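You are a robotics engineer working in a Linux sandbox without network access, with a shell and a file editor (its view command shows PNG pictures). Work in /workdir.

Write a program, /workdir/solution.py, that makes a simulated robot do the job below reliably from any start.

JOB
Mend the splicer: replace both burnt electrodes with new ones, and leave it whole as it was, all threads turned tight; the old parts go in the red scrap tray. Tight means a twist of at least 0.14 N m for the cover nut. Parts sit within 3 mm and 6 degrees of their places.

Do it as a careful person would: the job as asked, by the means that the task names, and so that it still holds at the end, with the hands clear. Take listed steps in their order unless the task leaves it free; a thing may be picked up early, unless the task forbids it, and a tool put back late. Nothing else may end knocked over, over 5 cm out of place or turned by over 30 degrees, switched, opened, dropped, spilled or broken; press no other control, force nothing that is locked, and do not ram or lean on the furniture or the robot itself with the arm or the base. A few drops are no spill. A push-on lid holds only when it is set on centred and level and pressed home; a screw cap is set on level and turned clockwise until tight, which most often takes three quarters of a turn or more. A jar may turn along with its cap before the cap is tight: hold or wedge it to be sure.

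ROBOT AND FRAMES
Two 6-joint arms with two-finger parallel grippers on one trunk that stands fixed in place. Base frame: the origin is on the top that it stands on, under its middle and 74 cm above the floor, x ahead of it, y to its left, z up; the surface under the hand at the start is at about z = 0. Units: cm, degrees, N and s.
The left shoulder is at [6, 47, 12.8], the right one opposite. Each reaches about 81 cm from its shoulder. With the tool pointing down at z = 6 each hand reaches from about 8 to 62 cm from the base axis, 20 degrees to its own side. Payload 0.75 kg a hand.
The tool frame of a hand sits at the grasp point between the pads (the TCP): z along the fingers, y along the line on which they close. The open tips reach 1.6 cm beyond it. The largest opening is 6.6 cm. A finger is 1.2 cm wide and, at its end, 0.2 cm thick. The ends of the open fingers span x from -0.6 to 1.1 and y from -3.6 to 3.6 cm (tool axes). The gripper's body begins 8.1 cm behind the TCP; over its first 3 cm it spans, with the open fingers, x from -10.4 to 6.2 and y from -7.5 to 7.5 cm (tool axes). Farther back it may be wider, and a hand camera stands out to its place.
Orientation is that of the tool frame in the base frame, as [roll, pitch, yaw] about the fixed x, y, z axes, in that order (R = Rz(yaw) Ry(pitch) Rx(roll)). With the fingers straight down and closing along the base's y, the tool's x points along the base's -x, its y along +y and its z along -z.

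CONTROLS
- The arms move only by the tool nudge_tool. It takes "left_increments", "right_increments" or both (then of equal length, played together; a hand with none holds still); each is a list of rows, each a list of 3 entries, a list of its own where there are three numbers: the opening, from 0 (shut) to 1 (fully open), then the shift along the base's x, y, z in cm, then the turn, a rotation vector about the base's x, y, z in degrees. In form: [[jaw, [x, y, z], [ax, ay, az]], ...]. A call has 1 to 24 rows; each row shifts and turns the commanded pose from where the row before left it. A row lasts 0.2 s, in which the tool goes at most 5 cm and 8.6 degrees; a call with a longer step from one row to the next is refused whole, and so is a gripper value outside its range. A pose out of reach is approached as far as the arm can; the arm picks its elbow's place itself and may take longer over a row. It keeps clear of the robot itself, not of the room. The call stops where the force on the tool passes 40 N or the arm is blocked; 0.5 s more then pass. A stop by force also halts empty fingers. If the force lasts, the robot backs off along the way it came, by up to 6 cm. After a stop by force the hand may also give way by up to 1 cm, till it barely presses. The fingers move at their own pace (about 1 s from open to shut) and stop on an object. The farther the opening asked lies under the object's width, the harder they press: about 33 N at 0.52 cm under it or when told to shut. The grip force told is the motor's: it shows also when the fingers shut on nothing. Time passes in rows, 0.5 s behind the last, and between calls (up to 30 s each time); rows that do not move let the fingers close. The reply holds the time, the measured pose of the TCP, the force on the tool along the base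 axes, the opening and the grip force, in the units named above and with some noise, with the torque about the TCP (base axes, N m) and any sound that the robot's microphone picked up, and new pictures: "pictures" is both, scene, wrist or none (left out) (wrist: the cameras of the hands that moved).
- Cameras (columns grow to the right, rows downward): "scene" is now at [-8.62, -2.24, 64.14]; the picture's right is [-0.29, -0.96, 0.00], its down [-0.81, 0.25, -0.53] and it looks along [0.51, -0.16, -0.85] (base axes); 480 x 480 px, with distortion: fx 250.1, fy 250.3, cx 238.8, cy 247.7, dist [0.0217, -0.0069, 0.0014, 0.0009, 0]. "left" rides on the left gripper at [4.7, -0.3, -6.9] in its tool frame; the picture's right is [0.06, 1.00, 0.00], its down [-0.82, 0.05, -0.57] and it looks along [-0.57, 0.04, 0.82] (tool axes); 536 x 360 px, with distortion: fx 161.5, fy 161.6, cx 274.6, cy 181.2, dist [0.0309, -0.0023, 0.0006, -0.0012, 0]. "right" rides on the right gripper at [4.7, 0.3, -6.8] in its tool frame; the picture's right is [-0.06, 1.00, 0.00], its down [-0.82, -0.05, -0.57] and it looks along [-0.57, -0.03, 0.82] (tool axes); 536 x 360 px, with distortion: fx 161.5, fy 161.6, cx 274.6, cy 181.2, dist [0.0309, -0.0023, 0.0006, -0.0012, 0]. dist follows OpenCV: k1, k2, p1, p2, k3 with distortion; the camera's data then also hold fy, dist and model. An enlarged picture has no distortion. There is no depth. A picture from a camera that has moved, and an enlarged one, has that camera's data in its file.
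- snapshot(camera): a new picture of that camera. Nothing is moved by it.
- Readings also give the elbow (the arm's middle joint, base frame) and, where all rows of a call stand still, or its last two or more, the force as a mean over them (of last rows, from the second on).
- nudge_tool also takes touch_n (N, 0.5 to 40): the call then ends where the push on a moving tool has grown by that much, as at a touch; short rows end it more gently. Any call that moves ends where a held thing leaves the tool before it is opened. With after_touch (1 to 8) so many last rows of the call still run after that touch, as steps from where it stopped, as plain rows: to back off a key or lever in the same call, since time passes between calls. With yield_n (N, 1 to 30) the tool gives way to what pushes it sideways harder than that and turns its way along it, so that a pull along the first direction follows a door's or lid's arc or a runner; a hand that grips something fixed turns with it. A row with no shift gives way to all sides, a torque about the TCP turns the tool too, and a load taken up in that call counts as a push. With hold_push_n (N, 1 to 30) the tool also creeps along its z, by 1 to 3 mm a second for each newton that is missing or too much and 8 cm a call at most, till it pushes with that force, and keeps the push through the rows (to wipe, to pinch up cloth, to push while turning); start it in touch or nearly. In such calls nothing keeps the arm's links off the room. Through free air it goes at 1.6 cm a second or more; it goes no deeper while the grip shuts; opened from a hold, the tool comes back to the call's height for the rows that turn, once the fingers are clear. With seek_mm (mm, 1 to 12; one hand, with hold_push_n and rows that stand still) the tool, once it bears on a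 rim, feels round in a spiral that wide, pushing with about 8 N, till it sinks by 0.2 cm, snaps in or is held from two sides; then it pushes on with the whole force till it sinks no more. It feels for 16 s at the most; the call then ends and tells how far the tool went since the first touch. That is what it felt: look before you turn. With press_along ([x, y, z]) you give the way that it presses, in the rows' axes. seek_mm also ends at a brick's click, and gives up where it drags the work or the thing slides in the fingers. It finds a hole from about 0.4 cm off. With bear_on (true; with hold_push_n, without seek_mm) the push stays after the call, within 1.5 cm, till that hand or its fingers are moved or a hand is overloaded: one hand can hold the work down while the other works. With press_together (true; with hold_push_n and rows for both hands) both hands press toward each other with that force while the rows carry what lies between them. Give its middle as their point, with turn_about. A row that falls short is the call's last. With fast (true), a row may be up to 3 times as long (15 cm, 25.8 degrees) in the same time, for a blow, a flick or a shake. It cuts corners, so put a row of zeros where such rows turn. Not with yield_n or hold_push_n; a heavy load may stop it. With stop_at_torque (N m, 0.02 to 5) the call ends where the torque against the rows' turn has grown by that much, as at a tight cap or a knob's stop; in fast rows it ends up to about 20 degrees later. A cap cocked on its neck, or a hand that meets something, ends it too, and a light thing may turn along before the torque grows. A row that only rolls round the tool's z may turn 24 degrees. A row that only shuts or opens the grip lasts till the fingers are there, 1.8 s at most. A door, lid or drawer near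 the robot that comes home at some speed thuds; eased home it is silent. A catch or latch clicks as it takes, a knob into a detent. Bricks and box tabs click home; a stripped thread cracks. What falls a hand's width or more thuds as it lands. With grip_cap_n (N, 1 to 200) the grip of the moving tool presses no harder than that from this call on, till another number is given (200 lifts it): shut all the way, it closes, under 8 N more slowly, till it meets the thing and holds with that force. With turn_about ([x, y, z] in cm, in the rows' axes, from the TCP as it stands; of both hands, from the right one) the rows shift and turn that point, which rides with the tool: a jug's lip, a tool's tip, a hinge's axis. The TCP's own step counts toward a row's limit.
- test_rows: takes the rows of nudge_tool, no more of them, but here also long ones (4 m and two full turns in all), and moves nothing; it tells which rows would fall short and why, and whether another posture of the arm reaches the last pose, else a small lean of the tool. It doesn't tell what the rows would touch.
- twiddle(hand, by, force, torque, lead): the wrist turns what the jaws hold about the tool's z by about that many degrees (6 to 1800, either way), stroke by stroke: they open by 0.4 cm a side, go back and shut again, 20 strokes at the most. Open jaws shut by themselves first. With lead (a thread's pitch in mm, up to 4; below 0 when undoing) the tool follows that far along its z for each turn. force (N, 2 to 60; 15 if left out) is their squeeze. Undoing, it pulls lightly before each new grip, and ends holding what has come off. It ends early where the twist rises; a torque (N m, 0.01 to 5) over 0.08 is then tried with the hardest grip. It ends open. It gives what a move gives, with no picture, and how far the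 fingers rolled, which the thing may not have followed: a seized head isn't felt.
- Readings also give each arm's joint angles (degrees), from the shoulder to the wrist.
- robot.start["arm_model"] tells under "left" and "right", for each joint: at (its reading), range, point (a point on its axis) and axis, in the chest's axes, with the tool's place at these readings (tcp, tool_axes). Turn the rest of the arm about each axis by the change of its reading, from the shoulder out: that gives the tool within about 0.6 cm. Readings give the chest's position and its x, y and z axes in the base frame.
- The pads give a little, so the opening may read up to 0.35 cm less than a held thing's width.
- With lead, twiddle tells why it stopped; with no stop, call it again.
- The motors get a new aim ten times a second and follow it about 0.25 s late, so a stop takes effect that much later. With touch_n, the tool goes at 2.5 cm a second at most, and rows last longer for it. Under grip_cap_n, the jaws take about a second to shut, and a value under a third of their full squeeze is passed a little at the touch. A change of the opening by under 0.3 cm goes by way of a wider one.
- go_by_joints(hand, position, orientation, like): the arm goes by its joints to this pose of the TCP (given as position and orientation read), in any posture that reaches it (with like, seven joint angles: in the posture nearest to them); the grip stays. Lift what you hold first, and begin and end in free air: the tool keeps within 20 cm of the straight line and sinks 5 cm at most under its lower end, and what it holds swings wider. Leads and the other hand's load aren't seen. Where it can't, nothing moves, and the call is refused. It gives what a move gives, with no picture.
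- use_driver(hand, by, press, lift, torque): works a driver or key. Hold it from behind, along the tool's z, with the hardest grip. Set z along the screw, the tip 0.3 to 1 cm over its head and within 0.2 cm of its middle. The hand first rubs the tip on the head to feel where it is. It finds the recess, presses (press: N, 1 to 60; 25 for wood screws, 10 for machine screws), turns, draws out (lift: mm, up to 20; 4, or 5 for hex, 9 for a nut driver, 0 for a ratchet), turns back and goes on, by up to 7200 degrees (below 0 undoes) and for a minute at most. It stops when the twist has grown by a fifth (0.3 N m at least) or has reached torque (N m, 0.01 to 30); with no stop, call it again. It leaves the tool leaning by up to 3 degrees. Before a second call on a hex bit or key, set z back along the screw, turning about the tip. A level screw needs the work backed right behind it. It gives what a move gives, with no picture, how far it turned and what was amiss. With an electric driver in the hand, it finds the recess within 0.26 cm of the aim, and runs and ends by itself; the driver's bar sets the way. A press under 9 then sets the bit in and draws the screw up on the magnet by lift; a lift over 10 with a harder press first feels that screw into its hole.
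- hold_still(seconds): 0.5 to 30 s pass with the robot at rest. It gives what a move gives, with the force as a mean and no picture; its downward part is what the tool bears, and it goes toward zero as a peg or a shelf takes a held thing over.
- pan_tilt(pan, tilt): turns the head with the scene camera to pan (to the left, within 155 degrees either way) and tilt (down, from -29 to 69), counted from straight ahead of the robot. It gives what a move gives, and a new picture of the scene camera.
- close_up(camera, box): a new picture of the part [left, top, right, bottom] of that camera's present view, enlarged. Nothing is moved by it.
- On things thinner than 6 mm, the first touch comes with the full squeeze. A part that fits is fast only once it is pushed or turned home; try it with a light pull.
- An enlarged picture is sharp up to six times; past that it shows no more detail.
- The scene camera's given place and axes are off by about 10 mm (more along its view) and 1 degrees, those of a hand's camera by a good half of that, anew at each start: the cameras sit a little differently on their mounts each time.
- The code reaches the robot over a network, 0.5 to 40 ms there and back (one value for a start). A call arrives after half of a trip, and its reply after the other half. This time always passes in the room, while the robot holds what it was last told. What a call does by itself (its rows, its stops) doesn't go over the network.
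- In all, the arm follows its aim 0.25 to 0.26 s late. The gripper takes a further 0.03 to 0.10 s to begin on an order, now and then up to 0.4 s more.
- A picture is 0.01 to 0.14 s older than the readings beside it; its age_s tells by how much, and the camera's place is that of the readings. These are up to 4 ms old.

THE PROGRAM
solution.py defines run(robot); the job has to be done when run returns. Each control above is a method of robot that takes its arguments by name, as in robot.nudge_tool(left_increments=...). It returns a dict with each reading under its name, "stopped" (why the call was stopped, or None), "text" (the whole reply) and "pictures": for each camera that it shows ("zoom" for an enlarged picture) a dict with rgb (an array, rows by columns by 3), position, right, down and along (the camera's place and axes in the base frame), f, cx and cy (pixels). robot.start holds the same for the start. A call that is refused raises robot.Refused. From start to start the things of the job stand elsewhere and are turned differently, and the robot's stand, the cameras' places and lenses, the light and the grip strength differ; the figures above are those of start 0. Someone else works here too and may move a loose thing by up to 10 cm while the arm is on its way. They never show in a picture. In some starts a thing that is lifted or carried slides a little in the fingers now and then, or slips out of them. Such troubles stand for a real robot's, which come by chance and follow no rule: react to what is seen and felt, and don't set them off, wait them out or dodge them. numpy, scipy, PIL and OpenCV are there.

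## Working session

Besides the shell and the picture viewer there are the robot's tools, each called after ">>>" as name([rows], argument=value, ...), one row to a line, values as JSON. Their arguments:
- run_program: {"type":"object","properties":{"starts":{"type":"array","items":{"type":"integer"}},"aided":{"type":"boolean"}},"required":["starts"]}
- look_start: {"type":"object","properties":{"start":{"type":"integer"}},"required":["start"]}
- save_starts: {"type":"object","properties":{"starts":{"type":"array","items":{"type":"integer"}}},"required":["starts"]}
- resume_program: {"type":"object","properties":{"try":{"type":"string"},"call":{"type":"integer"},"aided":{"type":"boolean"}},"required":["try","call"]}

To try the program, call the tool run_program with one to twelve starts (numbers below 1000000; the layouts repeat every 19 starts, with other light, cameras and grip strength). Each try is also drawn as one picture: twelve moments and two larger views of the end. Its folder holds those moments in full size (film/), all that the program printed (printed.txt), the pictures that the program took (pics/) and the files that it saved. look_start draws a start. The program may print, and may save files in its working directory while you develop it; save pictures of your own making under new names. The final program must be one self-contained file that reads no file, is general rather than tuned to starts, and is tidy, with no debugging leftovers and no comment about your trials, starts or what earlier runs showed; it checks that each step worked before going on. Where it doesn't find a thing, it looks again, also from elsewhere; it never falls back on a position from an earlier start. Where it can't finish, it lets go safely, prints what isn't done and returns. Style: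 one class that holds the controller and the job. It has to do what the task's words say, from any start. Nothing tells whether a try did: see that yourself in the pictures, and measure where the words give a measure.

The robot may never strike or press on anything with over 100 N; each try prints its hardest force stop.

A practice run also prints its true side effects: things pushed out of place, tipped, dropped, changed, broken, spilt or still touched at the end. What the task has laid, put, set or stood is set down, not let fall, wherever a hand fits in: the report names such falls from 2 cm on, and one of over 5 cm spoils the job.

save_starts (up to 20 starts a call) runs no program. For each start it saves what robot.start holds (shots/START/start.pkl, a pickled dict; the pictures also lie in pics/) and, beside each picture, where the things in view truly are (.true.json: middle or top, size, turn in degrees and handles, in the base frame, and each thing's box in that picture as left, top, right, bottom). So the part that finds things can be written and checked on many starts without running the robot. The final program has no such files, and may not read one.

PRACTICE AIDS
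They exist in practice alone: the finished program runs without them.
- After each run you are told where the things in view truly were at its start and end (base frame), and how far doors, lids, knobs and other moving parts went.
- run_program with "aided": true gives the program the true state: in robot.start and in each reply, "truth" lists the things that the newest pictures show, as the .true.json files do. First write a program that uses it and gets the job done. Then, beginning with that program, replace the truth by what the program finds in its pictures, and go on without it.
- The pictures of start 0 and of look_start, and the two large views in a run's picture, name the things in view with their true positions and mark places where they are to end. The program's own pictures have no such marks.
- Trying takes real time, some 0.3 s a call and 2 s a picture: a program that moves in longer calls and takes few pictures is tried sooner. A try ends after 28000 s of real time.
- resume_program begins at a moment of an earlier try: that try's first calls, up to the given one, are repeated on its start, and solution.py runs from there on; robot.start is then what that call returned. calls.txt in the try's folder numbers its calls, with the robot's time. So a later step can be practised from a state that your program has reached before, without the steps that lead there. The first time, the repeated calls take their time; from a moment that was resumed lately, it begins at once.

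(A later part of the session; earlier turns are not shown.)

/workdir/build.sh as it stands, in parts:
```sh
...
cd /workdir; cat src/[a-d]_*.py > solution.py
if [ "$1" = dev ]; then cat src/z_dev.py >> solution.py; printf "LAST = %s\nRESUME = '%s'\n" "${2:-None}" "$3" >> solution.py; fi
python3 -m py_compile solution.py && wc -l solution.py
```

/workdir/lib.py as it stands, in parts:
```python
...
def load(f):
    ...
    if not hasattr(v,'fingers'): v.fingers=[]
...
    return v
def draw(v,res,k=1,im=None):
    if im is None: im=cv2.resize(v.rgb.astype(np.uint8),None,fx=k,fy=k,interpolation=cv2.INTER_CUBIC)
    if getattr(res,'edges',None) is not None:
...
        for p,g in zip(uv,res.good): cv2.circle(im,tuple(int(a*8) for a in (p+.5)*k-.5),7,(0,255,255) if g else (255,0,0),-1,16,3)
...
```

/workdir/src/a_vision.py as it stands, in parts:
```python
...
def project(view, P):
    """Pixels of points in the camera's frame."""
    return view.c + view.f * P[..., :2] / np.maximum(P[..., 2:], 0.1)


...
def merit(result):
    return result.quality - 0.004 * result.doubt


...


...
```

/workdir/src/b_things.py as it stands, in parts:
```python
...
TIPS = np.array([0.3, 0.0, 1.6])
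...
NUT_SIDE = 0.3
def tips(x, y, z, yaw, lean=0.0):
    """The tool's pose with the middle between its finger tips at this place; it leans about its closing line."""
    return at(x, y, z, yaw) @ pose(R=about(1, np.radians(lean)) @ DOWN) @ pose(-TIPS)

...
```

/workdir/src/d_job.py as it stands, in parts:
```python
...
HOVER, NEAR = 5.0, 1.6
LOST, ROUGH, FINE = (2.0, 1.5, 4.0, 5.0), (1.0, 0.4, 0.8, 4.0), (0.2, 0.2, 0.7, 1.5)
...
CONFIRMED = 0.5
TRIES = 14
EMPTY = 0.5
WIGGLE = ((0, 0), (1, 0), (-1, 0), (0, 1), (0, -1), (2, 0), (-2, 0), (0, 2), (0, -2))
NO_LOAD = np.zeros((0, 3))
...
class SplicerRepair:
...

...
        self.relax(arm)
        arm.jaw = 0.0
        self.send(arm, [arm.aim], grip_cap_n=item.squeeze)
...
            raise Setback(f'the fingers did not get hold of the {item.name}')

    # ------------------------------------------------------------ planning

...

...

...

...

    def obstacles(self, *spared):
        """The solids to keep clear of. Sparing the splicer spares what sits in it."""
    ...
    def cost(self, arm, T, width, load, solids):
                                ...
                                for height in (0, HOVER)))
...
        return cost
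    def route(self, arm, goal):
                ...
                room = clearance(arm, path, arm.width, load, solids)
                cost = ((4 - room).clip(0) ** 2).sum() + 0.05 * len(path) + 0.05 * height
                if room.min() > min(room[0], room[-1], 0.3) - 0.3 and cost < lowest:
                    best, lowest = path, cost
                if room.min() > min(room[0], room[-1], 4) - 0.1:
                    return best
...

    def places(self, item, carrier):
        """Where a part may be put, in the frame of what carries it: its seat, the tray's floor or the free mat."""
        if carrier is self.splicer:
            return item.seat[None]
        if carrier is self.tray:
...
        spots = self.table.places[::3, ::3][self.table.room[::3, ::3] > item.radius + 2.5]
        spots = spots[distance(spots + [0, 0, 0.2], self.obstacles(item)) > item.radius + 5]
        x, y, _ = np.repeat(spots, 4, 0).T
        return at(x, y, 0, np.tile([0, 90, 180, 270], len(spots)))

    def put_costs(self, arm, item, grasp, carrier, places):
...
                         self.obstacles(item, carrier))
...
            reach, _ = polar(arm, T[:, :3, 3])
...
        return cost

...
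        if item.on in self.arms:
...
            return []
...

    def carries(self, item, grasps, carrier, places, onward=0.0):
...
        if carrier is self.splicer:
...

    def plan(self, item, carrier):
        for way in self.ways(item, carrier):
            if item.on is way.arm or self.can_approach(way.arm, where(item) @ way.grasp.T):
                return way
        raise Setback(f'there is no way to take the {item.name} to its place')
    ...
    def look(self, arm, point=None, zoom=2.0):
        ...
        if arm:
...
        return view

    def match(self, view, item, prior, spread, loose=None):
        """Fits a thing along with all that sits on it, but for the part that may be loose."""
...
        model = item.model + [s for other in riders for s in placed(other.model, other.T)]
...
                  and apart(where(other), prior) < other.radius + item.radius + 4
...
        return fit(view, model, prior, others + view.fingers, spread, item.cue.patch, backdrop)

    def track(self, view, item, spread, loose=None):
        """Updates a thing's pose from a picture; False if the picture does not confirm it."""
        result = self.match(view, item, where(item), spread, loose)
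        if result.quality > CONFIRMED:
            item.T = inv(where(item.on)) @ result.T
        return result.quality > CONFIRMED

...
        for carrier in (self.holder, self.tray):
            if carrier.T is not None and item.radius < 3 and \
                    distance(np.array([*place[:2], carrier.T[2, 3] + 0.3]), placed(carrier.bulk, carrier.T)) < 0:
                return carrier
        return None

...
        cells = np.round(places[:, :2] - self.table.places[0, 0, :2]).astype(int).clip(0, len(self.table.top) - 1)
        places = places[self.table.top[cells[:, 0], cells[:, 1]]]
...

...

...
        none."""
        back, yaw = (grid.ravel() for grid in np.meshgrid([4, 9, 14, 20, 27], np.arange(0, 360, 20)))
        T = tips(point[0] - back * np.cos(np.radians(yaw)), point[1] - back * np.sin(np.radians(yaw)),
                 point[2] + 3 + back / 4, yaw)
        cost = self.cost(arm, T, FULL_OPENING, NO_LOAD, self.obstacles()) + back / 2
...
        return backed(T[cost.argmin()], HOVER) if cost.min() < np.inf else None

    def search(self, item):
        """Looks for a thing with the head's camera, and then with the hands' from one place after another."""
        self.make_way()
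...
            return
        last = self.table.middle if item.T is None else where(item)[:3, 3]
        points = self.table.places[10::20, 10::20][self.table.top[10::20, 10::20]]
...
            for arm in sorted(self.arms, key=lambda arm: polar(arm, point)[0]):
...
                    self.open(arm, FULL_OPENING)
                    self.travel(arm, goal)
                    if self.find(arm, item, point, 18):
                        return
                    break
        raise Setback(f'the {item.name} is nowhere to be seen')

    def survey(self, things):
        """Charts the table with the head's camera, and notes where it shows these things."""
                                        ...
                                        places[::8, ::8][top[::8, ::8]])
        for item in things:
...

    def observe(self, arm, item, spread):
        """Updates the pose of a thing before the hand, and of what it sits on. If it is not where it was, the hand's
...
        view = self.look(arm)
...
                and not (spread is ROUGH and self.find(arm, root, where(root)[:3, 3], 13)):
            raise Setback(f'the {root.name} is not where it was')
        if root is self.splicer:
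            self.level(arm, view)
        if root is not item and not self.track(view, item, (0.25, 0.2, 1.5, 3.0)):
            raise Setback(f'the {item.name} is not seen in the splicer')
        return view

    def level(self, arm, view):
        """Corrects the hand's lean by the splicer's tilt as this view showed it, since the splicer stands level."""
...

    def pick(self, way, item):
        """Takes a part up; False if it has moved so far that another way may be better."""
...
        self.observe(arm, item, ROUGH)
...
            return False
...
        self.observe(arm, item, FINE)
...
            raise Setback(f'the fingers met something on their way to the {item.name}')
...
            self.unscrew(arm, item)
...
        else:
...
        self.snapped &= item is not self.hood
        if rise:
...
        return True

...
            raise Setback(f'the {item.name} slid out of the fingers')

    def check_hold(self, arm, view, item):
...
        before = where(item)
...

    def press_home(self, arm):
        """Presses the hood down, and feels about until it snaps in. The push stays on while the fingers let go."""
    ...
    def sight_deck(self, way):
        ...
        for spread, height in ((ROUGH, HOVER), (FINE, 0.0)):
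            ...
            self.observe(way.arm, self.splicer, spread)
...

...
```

```bash
cd /workdir; python3 - <<'EOF'
def rep(a,b):
    global s
    assert s.count(a)==1,(a,s.count(a))
    s=s.replace(a,b)
def between(a,b,new):
    global s
    i=s.index(a); j=s.index(b,i) if b else len(s); s=s[:i]+new+s[j:]
p='src/b_things.py'; s=open(p).read()
rep("about(1, np.radians(-lean))","about(1, np.radians(lean))")
rep("LEANS = (-40, 33)","LEANS = (-42, 35)")
open(p,'w').write(s)
p='src/d_job.py'; s=open(p).read()
rep("LOST, ROUGH, FINE = (2.0, 1.5, 4.0, 5.0), (1.0, 0.4, 0.8, 4.0), (0.2, 0.2, 0.7, 1.5)\n",
"LOST, ROUGH, FINE = (2.0, 1.5, 4.0, 5.0), (1.0, 0.4, 0.8, 4.0), (0.2, 0.2, 0.7, 1.5)\nFALLEN = (0.5, 0.5, 8.0, 8.0)\n")
rep("TRIES = 7\n","TRIES = 14\nEMPTY = 0.5\n")
between("    def shut(self","    # ------------------------------------------------------------ planning",'''    def shut(self, arm, item, grasp):
        self.relax(arm)
        arm.jaw = 0.0
        self.send(arm, [arm.aim], grip_cap_n=item.squeeze)
        if abs(arm.width + 0.09 - grasp.width) > (0.55 if grasp.cost else 0.2):
            raise Setback(f'the fingers did not get hold of the {item.name}')

''')
rep('''    def obstacles(self, *spared):''','''    def seated(self, item):
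        """Whether a part sits on its guides in the splicer, and does not merely lie on the deck."""
        return item.on is self.splicer and apart(item.T, item.seat) < 0.45 and upright(item.T) \\
            and item.T[2, 3] < item.seat[2, 3] + item.entry + 0.3

    def fallen(self, item):
        return not self.seated(item) if item.on is self.splicer else not upright(where(item))

    def detail(self, *spared):
        """The solids of the splicer and of what is on it."""
        return [s for item in self.known() if self.splicer in (item, item.on) and item not in spared
                for s in placed(item.model, where(item))]

    def obstacles(self, *spared):''')
rep("cost[able] += np.where(room > 0, (2.5 - room).clip(0) ** 2, np.inf)","cost[able] += np.where(room > 0, (3 - room).clip(0) ** 2, np.inf)")
rep("cost = ((3.5 - room).clip(0) ** 2).sum()","cost = ((4 - room).clip(0) ** 2).sum()")
rep("room[-1], 3.5) - 0.1","room[-1], 4) - 0.1")
between("    def places(self","    def plan(self",'''    def places(self, item, carrier):
        """Where a part may be put, in the frame of what carries it: its seat, the tray's floor or the free mat."""
        if carrier is self.splicer:
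            return item.seat[None]
        if carrier is self.tray:
            x, y, yaw = np.transpose(list(product(np.linspace(-3, 3, 5), (-1.3, 0, 1.3), range(0, 360, 30))))
            places = at(x, y, carrier.floor, yaw)
            corners = places[:, :2, :3] @ item.corners.T + places[:, :2, 3:]
            return places[(np.abs(corners).max(2) < (4.4, 3.0)).all(1)]
        spots = self.table.places[::3, ::3][self.table.room[::3, ::3] > item.radius + 2.5]
        spots = spots[distance(spots + [0, 0, 0.2], self.obstacles(item)) > item.radius + 5]
        x, y, _ = np.repeat(spots, 4, 0).T
        return at(x, y, 0, np.tile([0, 90, 180, 270], len(spots)))

    def put_costs(self, arm, item, grasp, carrier, places):
        T = where(carrier) @ places @ grasp.held
        cost = self.cost(arm, T, grasp.opening, apply(inv(grasp.held), wireframe(item.bulk, 2.0)),
                         self.obstacles(item, carrier))
        if carrier is None:
            reach, _ = polar(arm, T[:, :3, 3])
            cost += ((26 - reach).clip(0) / 3) ** 2 + np.linalg.norm(T[:, :2, 3] - self.splicer.T[:2, 3], axis=1) / 15
        return cost

    def picks(self, item, grasps):
        """The arms and grasps by which a part can be taken up, or is held, each with its cost."""
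        if item.on in self.arms:
            return [(0.0, item.on, grasp(inv(item.T), item.on.width, min(item.on.width + 1.3, FULL_OPENING)))]
        if not grasps:
            return []
        T, solids = where(item) @ np.array([grasp.T for grasp in grasps]), self.obstacles(item, item.on)
        opening = max(grasp.opening for grasp in grasps)
        return [(cost + grasp.cost, arm, grasp) for arm in self.arms
                for cost, grasp in zip(self.cost(arm, T, opening, NO_LOAD, solids), grasps) if cost < np.inf]

    def carries(self, item, grasps, carrier, places, onward=0.0):
        """The ways to take a part to one of the places with one of the grasps."""
        options = [(cost + extra, arm, grasp, stance) for cost, arm, grasp in self.picks(item, grasps)
                   for extra, stance in stances(item, grasp.held)]
        if carrier is self.splicer:
            options = [(cost, arm, grasp, stance) for cost, arm, grasp, stance in options
                       if upright(stance) and upright(grasp.held @ pose(R=DOWN))]
        ways = []
        for cost, arm, grasp, stance in sorted(options, key=lambda option: option[0])[:30]:
            costs = cost + onward + self.put_costs(arm, item, grasp, carrier, places @ stance)
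            if np.min(costs, initial=np.inf) < np.inf:
                ways.append(NS(cost=costs.min(), arm=arm, grasp=grasp, carrier=carrier,
                               place=places[costs.argmin()] @ stance))
        return sorted(ways, key=lambda way: way.cost)

    def ways(self, item, carrier):
        """The ways to take a part to its goal, or to a spot on the mat from which it can get there; best first."""
        grasps, places = [] if self.fallen(item) else item.grasps, self.places(item, carrier)
        ways = self.carries(item, grasps, carrier, places)
        yield from (way for way in ways if way.cost < 10)
        ways = [way for way in ways if way.cost >= 10]
        spots = self.places(item, None)
        onward = np.zeros(len(spots)) if carrier is None else np.min([
            self.put_costs(arm, item, grasp, None, spots) + self.put_costs(arm, item, grasp, carrier, places).min()
            for arm in self.arms for grasp in item.grasps], axis=0)
        if item.on not in self.arms and not self.seated(item):
            grasps = grasps + makeshifts(item, self.detail(item) if item.on is self.splicer else [])
        best = np.argsort(onward)[:None if carrier is None else 500]
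        ways += self.carries(item, grasps, None, spots[best], onward[best] + 2)
        yield from sorted(ways, key=lambda way: way.cost)

''')
rep("where(item) @ way.grasp):\n                return way","where(item) @ way.grasp.T):\n                return way")
between("    def match(self","    def vantage(",'''    def match(self, view, item, prior, spread, loose=None):
        """Fits a thing along with all that sits on it, but for the part that may be loose."""
        riders = [other for other in self.things if other.on is item and other is not loose]
        model = item.model + [s for other in riders for s in placed(other.model, other.T)]
        others = [s for other in self.known() if other not in (item, self.tray, self.leaflet, *riders)
                  and apart(where(other), prior) < other.radius + item.radius + 4
                  for s in placed(other.model, where(other))]
        backdrop = RED if self.carrier_at(item, prior[:3, 3]) is self.tray else MAT
        return fit(view, model, prior, others + view.fingers, spread, item.cue.patch, backdrop)

    def track(self, view, item, spread, loose=None):
        """Updates a thing's pose from a picture; False if the picture does not confirm it."""
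        result = self.match(view, item, where(item), spread, loose)
        if result.quality > CONFIRMED:
            item.T = inv(where(item.on)) @ result.T
        return result.quality > CONFIRMED

    def carrier_at(self, item, place):
        """What a part at this place rests on; None for the table."""
        if item.seat is not None and place[2] > DECK_HEIGHT - 2:
            return self.splicer
        for carrier in (self.holder, self.tray):
            if carrier.T is not None and item.radius < 3 and \\
                    distance(np.array([*place[:2], carrier.T[2, 3] + 0.3]), placed(carrier.bulk, carrier.T)) < 0:
                return carrier
        return None

    def on_table(self, view, item, cue, centre, half):
        """The places on the table over which a picture may show a thing's patch, the likeliest first."""
        places = blobs(view, cue, np.array([*centre[:2], cue.patch[2] - item.corners[:, 2].min()]), half)
        cells = np.round(places[:, :2] - self.table.places[0, 0, :2]).astype(int).clip(0, len(self.table.top) - 1)
        places = places[self.table.top[cells[:, 0], cells[:, 1]]]
        screens = [(other.bulk, inv(view.T) @ other.T) for other in (self.leaflet, self.splicer)
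                   if other is not item and other.T is not None]
        places = places[np.isinf(cast(screens, rays(view, pixels(view, places)))[0])]
        return places * [1, 1, 0]

    def on_deck(self, arm, item):
        """The places on the splicer's deck on which a part may have come to lie, the likeliest first."""
        view = self.look(arm, self.splicer.T[:3, 3], 2.0 if arm else 4.0)
        self.track(view, self.splicer, ROUGH, item)
        known, height = self.detail(item), item.cue.patch[2]
        places = blobs(view, item.cue, apply(self.splicer.T, (0, 0, height + 0.5)), 10, known)[:8]
        directions = rays(view, pixels(view, places))
        depth = cast([(known, inv(view.T))], directions)[0].clip(0, 200)
        directions = directions @ view.T[:3, :3].T
        floors = (view.T[2, 3] + depth * directions[:, 2]).clip(self.splicer.T[2, 3])
        places = view.T[:3, 3] + directions * ((floors + height - view.T[2, 3]) / directions[:, 2])[:, None]
        return np.vstack([apply(self.splicer.T @ item.seat, item.cue.patch), places]) - [0, 0, height]

    def candidates(self, arm, view, item, cue, centre, half):
        """The places round the centre at which a thing may stand, the likeliest first."""
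        places = self.on_table(view, item, cue, centre, half)
        ranks = np.arange(len(places))
        if item.T is not None:
            last = apply(where(item), cue.patch) * [1, 1, 0]
            if item.seat is not None and np.linalg.norm((last - self.splicer.T[:3, 3])[:2]) < 14:
                more = self.on_deck(arm, item)
            else:
                more = last[None]
            places, ranks = np.vstack([places, more]), np.r_[ranks, 1.5 + np.arange(len(more))]
            ranks = ranks + np.linalg.norm((places - last)[:, :2], axis=1).clip(0, 14)
        places = places[np.argsort(ranks)[:16]]
        if item in self.new and self.holder.T is not None:
            grid = list(product(np.linspace(-3.6, 3.6, 7), np.linspace(-3, 3, 6), [0]))
            places = np.vstack([places, apply(self.holder.T, grid)])
        return places[np.linalg.norm(places[:, :2] - centre[:2], axis=1) < half]

    def taken(self, item, place):
        """Whether another thing of the same kind is known to be at this place."""
        return any(other is not item and other.cue.size == item.cue.size
                   and np.linalg.norm(place - where(other)[:3, 3]) < 1.3 for other in self.known())

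    def guesses(self, item, cue, place):
        """The poses in which a thing may lie at a place; only one that was seen before may have fallen over."""
        carrier = self.carrier_at(item, place)
        floor = carrier.T[2, 3] + carrier.floor if carrier in (self.holder, self.tray) else place[2]
        for rest in item.rests[:1 if item.T is None else None]:
            stance, span = standing(item, rest), item.turns if rest[2, 2] > 0.99 else 360
            patch = cue.patch if rest[2, 2] > 0.99 else apply(stance, item.corners).mean(0)
            for yaw in sorted(np.arange(-span / 2, span / 2, 30), key=abs) or [0]:
                yield at(*place[:2], floor, yaw + (0 if item.T is None else heading(where(item)))) \\
                    @ at(*-patch[:2]) @ stance

    def find(self, arm, item, centre, half, spread=(0.4, 0.3, 0.8, 12.0)):
        """Searches round the centre for a thing, with a hand's camera or the head's; False if it is not seen."""
        wide, view, found = self.look(arm, centre, 1.0), None, []
        cue = self.hood.cue if self.hood.on is item else item.cue
        for place in self.candidates(arm, wide, item, cue, centre, half):
            if self.taken(item, place):
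                continue
            if view is None or np.abs(pixels(view, place) / view.size - 0.5).max() > 0.18:
                width = wide.f * item.radius / np.linalg.norm(place - wide.T[:3, 3])
                view = self.look(arm, place, np.clip(wide.size[1] / (3.5 * width), 1.0, 2.5 if arm else 6.0))
            doubts = (0.6, 0.6, 14.0, 12.0) if place[2] > 5 else (spread[0] + cue.size / 12, *spread[1:])
            results = [self.match(view, item, prior, doubts) for prior in self.guesses(item, cue, place)]
            found += [result for result in results if not self.taken(item, result.T[:3, 3])
                      and result.quality > (0.76 if item in self.new + self.burnt else 0.6)]
            if any(result.quality > 0.85 for result in found):
                break
        if found:
            T = max(found, key=evidence).T
            item.on = self.carrier_at(item, T[:3, 3])
            item.T = inv(where(item.on)) @ T
        return bool(found)

''')
between("    def vantage(","    def survey(",'''    def vantage(self, arm, point, side=None):
        """A pose in free air from which a hand's camera sees the point, at best from this side; None if there is
        none."""
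        back, yaw = (grid.ravel() for grid in np.meshgrid([4, 9, 14, 20, 27], np.arange(0, 360, 20)))
        T = tips(point[0] - back * np.cos(np.radians(yaw)), point[1] - back * np.sin(np.radians(yaw)),
                 point[2] + 3 + back / 4, yaw)
        cost = self.cost(arm, T, FULL_OPENING, NO_LOAD, self.obstacles()) + back / 2
        cost += 0 if side is None else 4 * np.cos(np.radians(yaw - side))
        return backed(T[cost.argmin()], HOVER) if cost.min() < np.inf else None

    def search(self, item):
        """Looks for a thing with the head's camera, and then with the hands' from one place after another."""
        self.make_way()
        if self.find(None, item, self.table.middle, 75) and item.on is not self.splicer and not self.fallen(item):
            return
        last = self.table.middle if item.T is None else where(item)[:3, 3]
        points = self.table.places[10::20, 10::20][self.table.top[10::20, 10::20]]
        points = sorted(points, key=lambda point: np.linalg.norm(point - last))[:10]
        for point, side in [(last + [0, 0, 1], side) for side in (None, 0, 120, 240)] + \\
                [(point + [0, 0, 12], None) for point in points]:
            for arm in sorted(self.arms, key=lambda arm: polar(arm, point)[0]):
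                goal = self.vantage(arm, point, side)
                if goal is not None and self.route(arm, goal) is not None:
                    self.open(arm, FULL_OPENING)
                    self.travel(arm, goal)
                    if self.find(arm, item, point, 18):
                        return
                    break
        raise Setback(f'the {item.name} is nowhere to be seen')

''')
rep('''        for item in things:
            self.find(None, item, self.table.middle, 75)
''','''        for item in things:
            self.find(None, item, *((self.table.middle, 75) if item.T is None else (where(item)[:3, 3], 14)))
''')
between("    def observe(","    def level(",'''    def observe(self, arm, item, spread):
        """Updates the pose of a thing before the hand, and of what it sits on. If it is not where it was, the hand's
        camera searches round that place. Returns the picture."""
        view = self.look(arm)
        root = self.splicer if self.seated(item) else item
        for other in (self.tray, self.holder, self.splicer):
            if spread is ROUGH and other is not root and other.T is not None and apart(other.T, where(item)) < 10:
                self.track(view, other, ROUGH, item)
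        loose = None if spread is ROUGH or item is self.hood else item
        if not self.track(view, root, FALLEN if self.fallen(root) else spread, loose) \\
                and not (spread is ROUGH and self.find(arm, root, where(root)[:3, 3], 13)):
            raise Setback(f'the {root.name} is not where it was')
        if root is self.splicer:
            self.level(arm, view)
        if root is not item and not self.track(view, item, (0.25, 0.2, 1.5, 3.0)):
            raise Setback(f'the {item.name} is not seen in the splicer')
        return view

''')
rep("        view.fingers = [(fingers(arm.width), arm.T)]\n\n    def calibrate_eye","        view.fingers = placed(fingers(arm.width), arm.T)\n\n    def calibrate_eye")
rep("            view.fingers = [(fingers(arm.width), arm.T)]","            view.fingers = placed(fingers(arm.width), arm.T)")
between("    def pick(self","    def press_home(",'''    def pick(self, way, item):
        """Takes a part up; False if it has moved so far that another way may be better."""
        arm, grasp, before = way.arm, way.grasp, where(item)
        self.open(arm, grasp.opening)
        self.travel(arm, backed(before @ grasp.T, HOVER))
        self.observe(arm, item, ROUGH)
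        if apart(before, where(item)) > 2.5 or np.degrees(np.linalg.norm(gap(before, where(item))[3:])) > 14:
            return False
        self.line(arm, backed(steadied(item, where(item)) @ grasp.T, NEAR))
        self.observe(arm, item, FINE)
        lying, seated = steadied(item, where(item)), self.seated(item)
        self.settle(arm, backed(lying @ grasp.T, NEAR - 0.3), within=0.12, height=0.3)
        short = self.lower(arm, lying @ grasp.T, 0.5)
        if short > 0.45:
            raise Setback(f'the fingers met something on their way to the {item.name}')
        if seated and item in self.nuts:
            self.unscrew(arm, item)
            item.T = pose(apply(inv(arm.T), where(item)[:3, 3]), inv(grasp.T)[:3, :3])
        else:
            self.settle(arm, backed(lying @ grasp.T, short if short > 0.2 else 0), within=0.1)
            self.shut(arm, item, grasp)
            item.T = inv(arm.T) @ lying @ grasp.T @ inv(grasp.held)
        rise, item.on = item.entry + 0.3 if item.on is self.splicer else 0.0, arm
        self.snapped &= item is not self.hood
        if rise:
            self.line(arm, at(z=rise) @ arm.T, 0.3)
        self.line(arm, backed(arm.T, HOVER - rise), 0.8)
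        self.check_grip(arm, item)
        return True

    def check_grip(self, arm, item):
        if arm.width < EMPTY:
            raise Setback(f'the {item.name} slid out of the fingers')

    def check_hold(self, arm, view, item):
        """Updates how a part lies in the fingers, where it may have slid or swung round; False if it has swung."""
        self.check_grip(arm, item)
        before = where(item)
        found = [self.match(view, item, before, (0.2, 0.25, 2.0 if item.turns else 0.7, 2.0))]
        if found[0].quality < 0.88:
            for swing, slide in product((0, -20, 20, -45, 45, -70, 70, -90, 90), (0, -0.5, 0.5)):
                change = moved(np.eye(4), TIPS - [0, 0, 0.3], np.array([0, 0, slide, 0, np.radians(swing), 0]))
                found.append(self.match(view, item, arm.T @ change @ item.T, (0.3, 0.3, 8.0, 6.0) if swing else (
                    0.3, 0.3, 2.0 if item.turns else 0.7, 6.0)))
                found[-1].doubt += 25 if swing else 8
        best = max(found, key=merit)
        if best.quality < CONFIRMED:
            raise Setback(f'the {item.name} is not seen in the fingers')
        item.T = inv(arm.T) @ best.T
        return angle(before[2, :3], best.T[2, :3]) < 6

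    def put(self, way, item):
        """Sets a part down and lets go of it; False if it is not yet as it should be."""
        arm, carrier = way.arm, way.carrier

        def above(height):
            return at(z=height) @ where(carrier) @ way.place @ inv(item.T)

        if not (self.seat if carrier is self.splicer else self.set_down)(way, item, above):
            return False
        self.open(arm, min(max(way.grasp.opening, arm.width + 1.0), FULL_OPENING))
        self.line(arm, backed(arm.T, NEAR), 0.5)
        if carrier is self.splicer and item is not self.hood:
            self.observe(arm, item, FINE)
        self.line(arm, backed(arm.T, HOVER - NEAR))
        if carrier is not self.splicer:
            if not upright(way.place):
                self.find(arm, item, where(item)[:3, 3], 5)
            self.observe(arm, item, ROUGH)
            return item.on is carrier
        off = gap(item.seat, item.T)
        return self.snapped if item is self.hood else np.hypot(*off[:2]) < 0.26 and abs(off[2]) < 0.22 and (
            not item.turns or np.degrees(np.linalg.norm(off[3:])) < 4.5)

    def set_down(self, way, item, above):
        """Lowers a part till it bears on the mat or the tray's floor; False if the way has to be planned anew."""
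        arm, carrier = way.arm, way.carrier
        self.travel(arm, backed(above(0), HOVER))
        before = where(carrier)
        view = self.observe(arm, carrier, ROUGH) if carrier else self.look(arm)
        if not self.check_hold(arm, view, item) or apart(before, where(carrier)) > 2.5:
            return False
        if carrier:
            carrier.T = levelled(carrier.T)
            self.line(arm, above(3.0))
        self.line(arm, above(1.2))
        short = self.lower(arm, above(-1.2))
        self.check_grip(arm, item)
        if not 0.1 < short < 2.2:
            raise Setback(f'the {item.name} did not come to rest at the right height')
        item.on, item.T = carrier, inv(where(carrier)) @ steadied(item, where(item))
        return True

    def seat(self, way, item, above):
        """Fits a part into its seat; False if the way has to be planned anew."""
        arm = way.arm
        self.travel(arm, above(4.5))
        before = self.splicer.T
        if item in self.nuts:
            self.roll(arm, self.sweep(arm, item)[0])
            way.place = at(*item.seat[:3, 3], heading(inv(self.splicer.T) @ where(item)))
        view = self.look(arm) if item is self.hood else self.observe(arm, self.splicer, ROUGH)
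        if not self.check_hold(arm, view, item) or apart(before, self.splicer.T) > 2.5:
            return False
        self.line(arm, above(item.entry + 0.6))
        view = self.look(arm)
        if not self.check_hold(arm, view, item):
            self.line(arm, backed(arm.T, 3.0))
            return False
        if item is not self.hood and not self.track(view, self.splicer, FINE):
            raise Setback('the splicer is not where it was')
        self.settle(arm, above(item.entry + 0.3), item.T[:3, 3], 0.06, 0.2)
        rest = THREAD_LENGTH if item in self.nuts else 0.0
        short = self.lower(arm, above(rest - 0.7), 0.32) - 0.7
        for x, y in WIGGLE[1:]:
            if short < 0.17:
                break
            aside = pose(self.splicer.T[:3, :3] @ [0.12 * x, 0.12 * y, 0])
            self.line(arm, aside @ above(rest + short - 0.25), 0.1, 0)
            if where(item)[2, 3] < (self.splicer.T @ way.place)[2, 3] + rest + short - 0.1:
                self.lower(arm, above(rest - 0.7), 0.32)
            short = (inv(self.splicer.T @ way.place) @ where(item))[2, 3] - rest
        self.check_grip(arm, item)
        if item is self.hood and short < 0.6:
            self.press_home(arm)
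        elif not -0.5 < short < 0.17:
            raise Setback(f'the {item.name} does not go into its seat')
        else:
            self.relax(arm)
        if item in self.nuts:
            self.tighten(arm, item)
        item.on, item.T = self.splicer, item.seat
        return True

''')
rep("self.travel(way.arm, backed(self.splicer.T @ way.place @ way.grasp, height + NEAR))","self.travel(way.arm, backed(self.splicer.T @ way.place @ way.grasp.T, height + NEAR))")
rep("free = clearance(arm, q, nut.opening, NO_LOAD","free = clearance(arm, q, nut.grasps[0].opening, NO_LOAD")
between("    def regrip(","    def snug(",'''    def regrip(self, arm, nut, roll):
        """Lets go of a nut, rolls the hand to this angle and grips the nut again, right on its axis."""
        grasp = nut.grasps[0]
        self.relax(arm)
        self.open(arm, grasp.opening)
        self.roll(arm, roll)
        self.observe(arm, self.splicer, FINE)
        axis = apply(self.splicer.T, nut.T[:3, 3])
        self.settle(arm, at(*axis, heading(arm.T) + 180) @ grasp.T, (0, 0, TIPS[2]))
        self.shut(arm, nut, grasp)

    def comes_off(self, arm):
        """Pulls lightly at what the hand holds; how far that lifts it, or 0 if it is fast."""
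        self.relax(arm)
        height, reach = arm.T[2, 3], polar(arm, arm.T[:3, 3])[0]
        self.follow(arm, [arm.q - [0, 0.45 / reach, 0, 0, 0, 0]], 0)
        return arm.T[2, 3] - height if arm.T[2, 3] > height + 0.15 else 0.0

    def unscrew(self, arm, nut):
        """Turns a nut until a light pull lifts it."""
        (low, high), (x, y, down) = self.sweep(arm, nut), nut.seat[:3, 3]
        nut.T = at(x, y, np.clip(nut.T[2, 3], down, down + THREAD_LENGTH))
        for _ in range(3600 // max(high - low, 60)):
            self.regrip(arm, nut, high)
            self.roll(arm, low)
            nut.T = at(x, y, min(nut.T[2, 3] + THREAD_PITCH * (high - low) / 360, down + THREAD_LENGTH))
            if nut.T[2, 3] > down + 0.7 * THREAD_LENGTH and (lifted := self.comes_off(arm)):
                nut.T = at(z=lifted) @ nut.T
                return
        raise Setback(f'the {nut.name} does not come off')

    def tighten(self, arm, nut):
        """Turns a nut down until it is tight. The fingers let go of it only once its thread is felt to hold."""
        (low, high), (x, y, down), turned, idle = self.sweep(arm, nut), nut.seat[:3, 3], 0.0, []
        self.follow(arm, [arm.q + np.radians([0, 0.15, 0, 0, 0, 0])], 0)
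        while turned < 3000:
            if np.degrees(arm.q[5]) > high - 5:
                if nut.on is arm and self.comes_off(arm):
                    raise Setback(f'the {nut.name} does not catch its thread')
                nut.on, nut.T = self.splicer, at(x, y, down + max(THREAD_LENGTH - THREAD_PITCH * turned / 360, 0))
                self.regrip(arm, nut, low)
            start = np.degrees(arm.q[5])
            free = self.roll(arm, min(start + 150, high), 6.5, stop_at_torque=0.1)
            turned += np.degrees(arm.q[5]) - start
            friction = np.clip(np.median(idle or [0.05]), 0.02, 0.08)
            if free and arm.twist < friction + 0.06:
                idle.append(arm.twist)
            elif self.snug(arm, friction):
                self.relax(arm)
                if turned > 0.8 * 360 * THREAD_LENGTH / THREAD_PITCH:
                    return
                break
        nut.on, nut.T = self.splicer, at(x, y, down + max(THREAD_LENGTH - THREAD_PITCH * turned / 360, 0))
        raise Setback(f'the {nut.name} jams or does not get tight')

''')
between("    def recover(","    def prepare(",'''    def recover(self, item):
        """Draws the hands back after a setback and finds everything on the table anew."""
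        for arm in self.arms:
            if item.on is arm and arm.width < EMPTY:
                over_deck = apart(where(item), self.splicer.T) < 7
                item.on, item.T = None, levelled(where(item), DECK_HEIGHT + 1 if over_deck else 0.0)
            if np.linalg.norm(arm.T[:3, 3] - arm.home[:3, 3]) > 2:
                if item.on is not arm and arm.jaw == 0:
                    self.open(arm, min(arm.width + 1.2, FULL_OPENING))
                if reachable(solve(arm, backed(arm.T, HOVER))):
                    self.line(arm, backed(arm.T, HOVER), 0.8)
        self.survey([other for other in self.known() if other.on in (None, self.holder)
                     and other not in (item, self.leaflet)])
        if item.on not in self.arms:
            self.search(item)

    def move(self, item, carrier):
        """Takes a part into the splicer, into the tray or (carrier None) onto the mat. After a setback a part that
        is still held is first put on the mat, for a new grip."""
        trouble, effort = None, 0
        while effort < TRIES:
            try:
                effort += 1
                if trouble:
                    effort += 3
                    self.recover(item)
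                    effort -= 3
                way = self.plan(item, None if trouble and item.on in self.arms else carrier)
                trouble = None
                if item is self.hood and way.carrier is self.splicer and item.on not in (way.arm, self.splicer):
                    self.sight_deck(way)
                if (item.on is way.arm or self.pick(way, item)) and self.put(way, item) and way.carrier is carrier:
                    return
            except Setback as setback:
                trouble = setback
        raise trouble or Setback(f'the {item.name} does not stay in its place')

''')
open(p,'w').write(s)
p='src/a_vision.py'; s=open(p).read()
rep('''    return result.quality - 0.004 * result.doubt
''','''    return result.quality - 0.004 * result.doubt


def evidence(result):
    """The merit of a fit among others that show more or less of a thing."""
    return merit(result) + 0.25 * np.log(result.support)
''')
open(p,'w').write(s)
# dev helpers
p='src/z_dev.py'; s=open(p).read()
rep("_six(x.grasp @ pose(TIPS, DOWN))[2:], _short(x.carrier), _six(x.place)[[0, 1, 5]])","_six(x.grasp.T @ pose(TIPS, DOWN)).round(1), _short(x.carrier), _six(x.place).round())")
rep("        if hasattr(x, 'rgb')","        if hasattr(x, 'held'): return 'g%.1f' % x.width\n        if hasattr(x, 'rgb')")
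rep("press_home find","press_home set_down find")
rep("'plan travel settle lower shut roll","'plan travel settle lower shut check_hold comes_off roll")
rep("    if r.quality > .6 or spread[3] != 12: log('  match'","    if spread[3] not in (12, 6): log('  match'")
rep("        if name == 'calibrate_eye'","        if name == 'check_hold': extra = 'held %s' % _six(inv(a[2].T) @ pose(TIPS, DOWN))\n        if name == 'calibrate_eye'")
rep("    with open('v/fits.pkl', 'ab') as f: _pk.dump((view.n,","    if r.quality > .45 or spread[3] not in (12, 6):\n      with open('v/fits.pkl', 'ab') as f: _pk.dump((view.n,")
rep("if name in ('track', 'find') and a[1].T is not None: extra = 'rel %s' % _six(a[1].T)","if name in ('track', 'find') and a[1].T is not None: extra = 'on %s %s' % (_short(a[1].on), _six(a[1].T))")
open(p,'w').write(s)
p='lib.py'; s=open(p).read()
rep("uv=pixels(v,apply(res.T,res.edges.P))","uv=pixels(v,apply(res.T@inv(res.turned),res.edges.P))")
rep("    return v\n","    if v.fingers and isinstance(v.fingers[0],tuple): v.fingers=placed(*v.fingers[0])\n    return v\n")
open(p,'w').write(s)
EOF
./build.sh dev; python3 -m pyflakes solution.py 2>/dev/null | head
```

```text
1684 solution.py
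```

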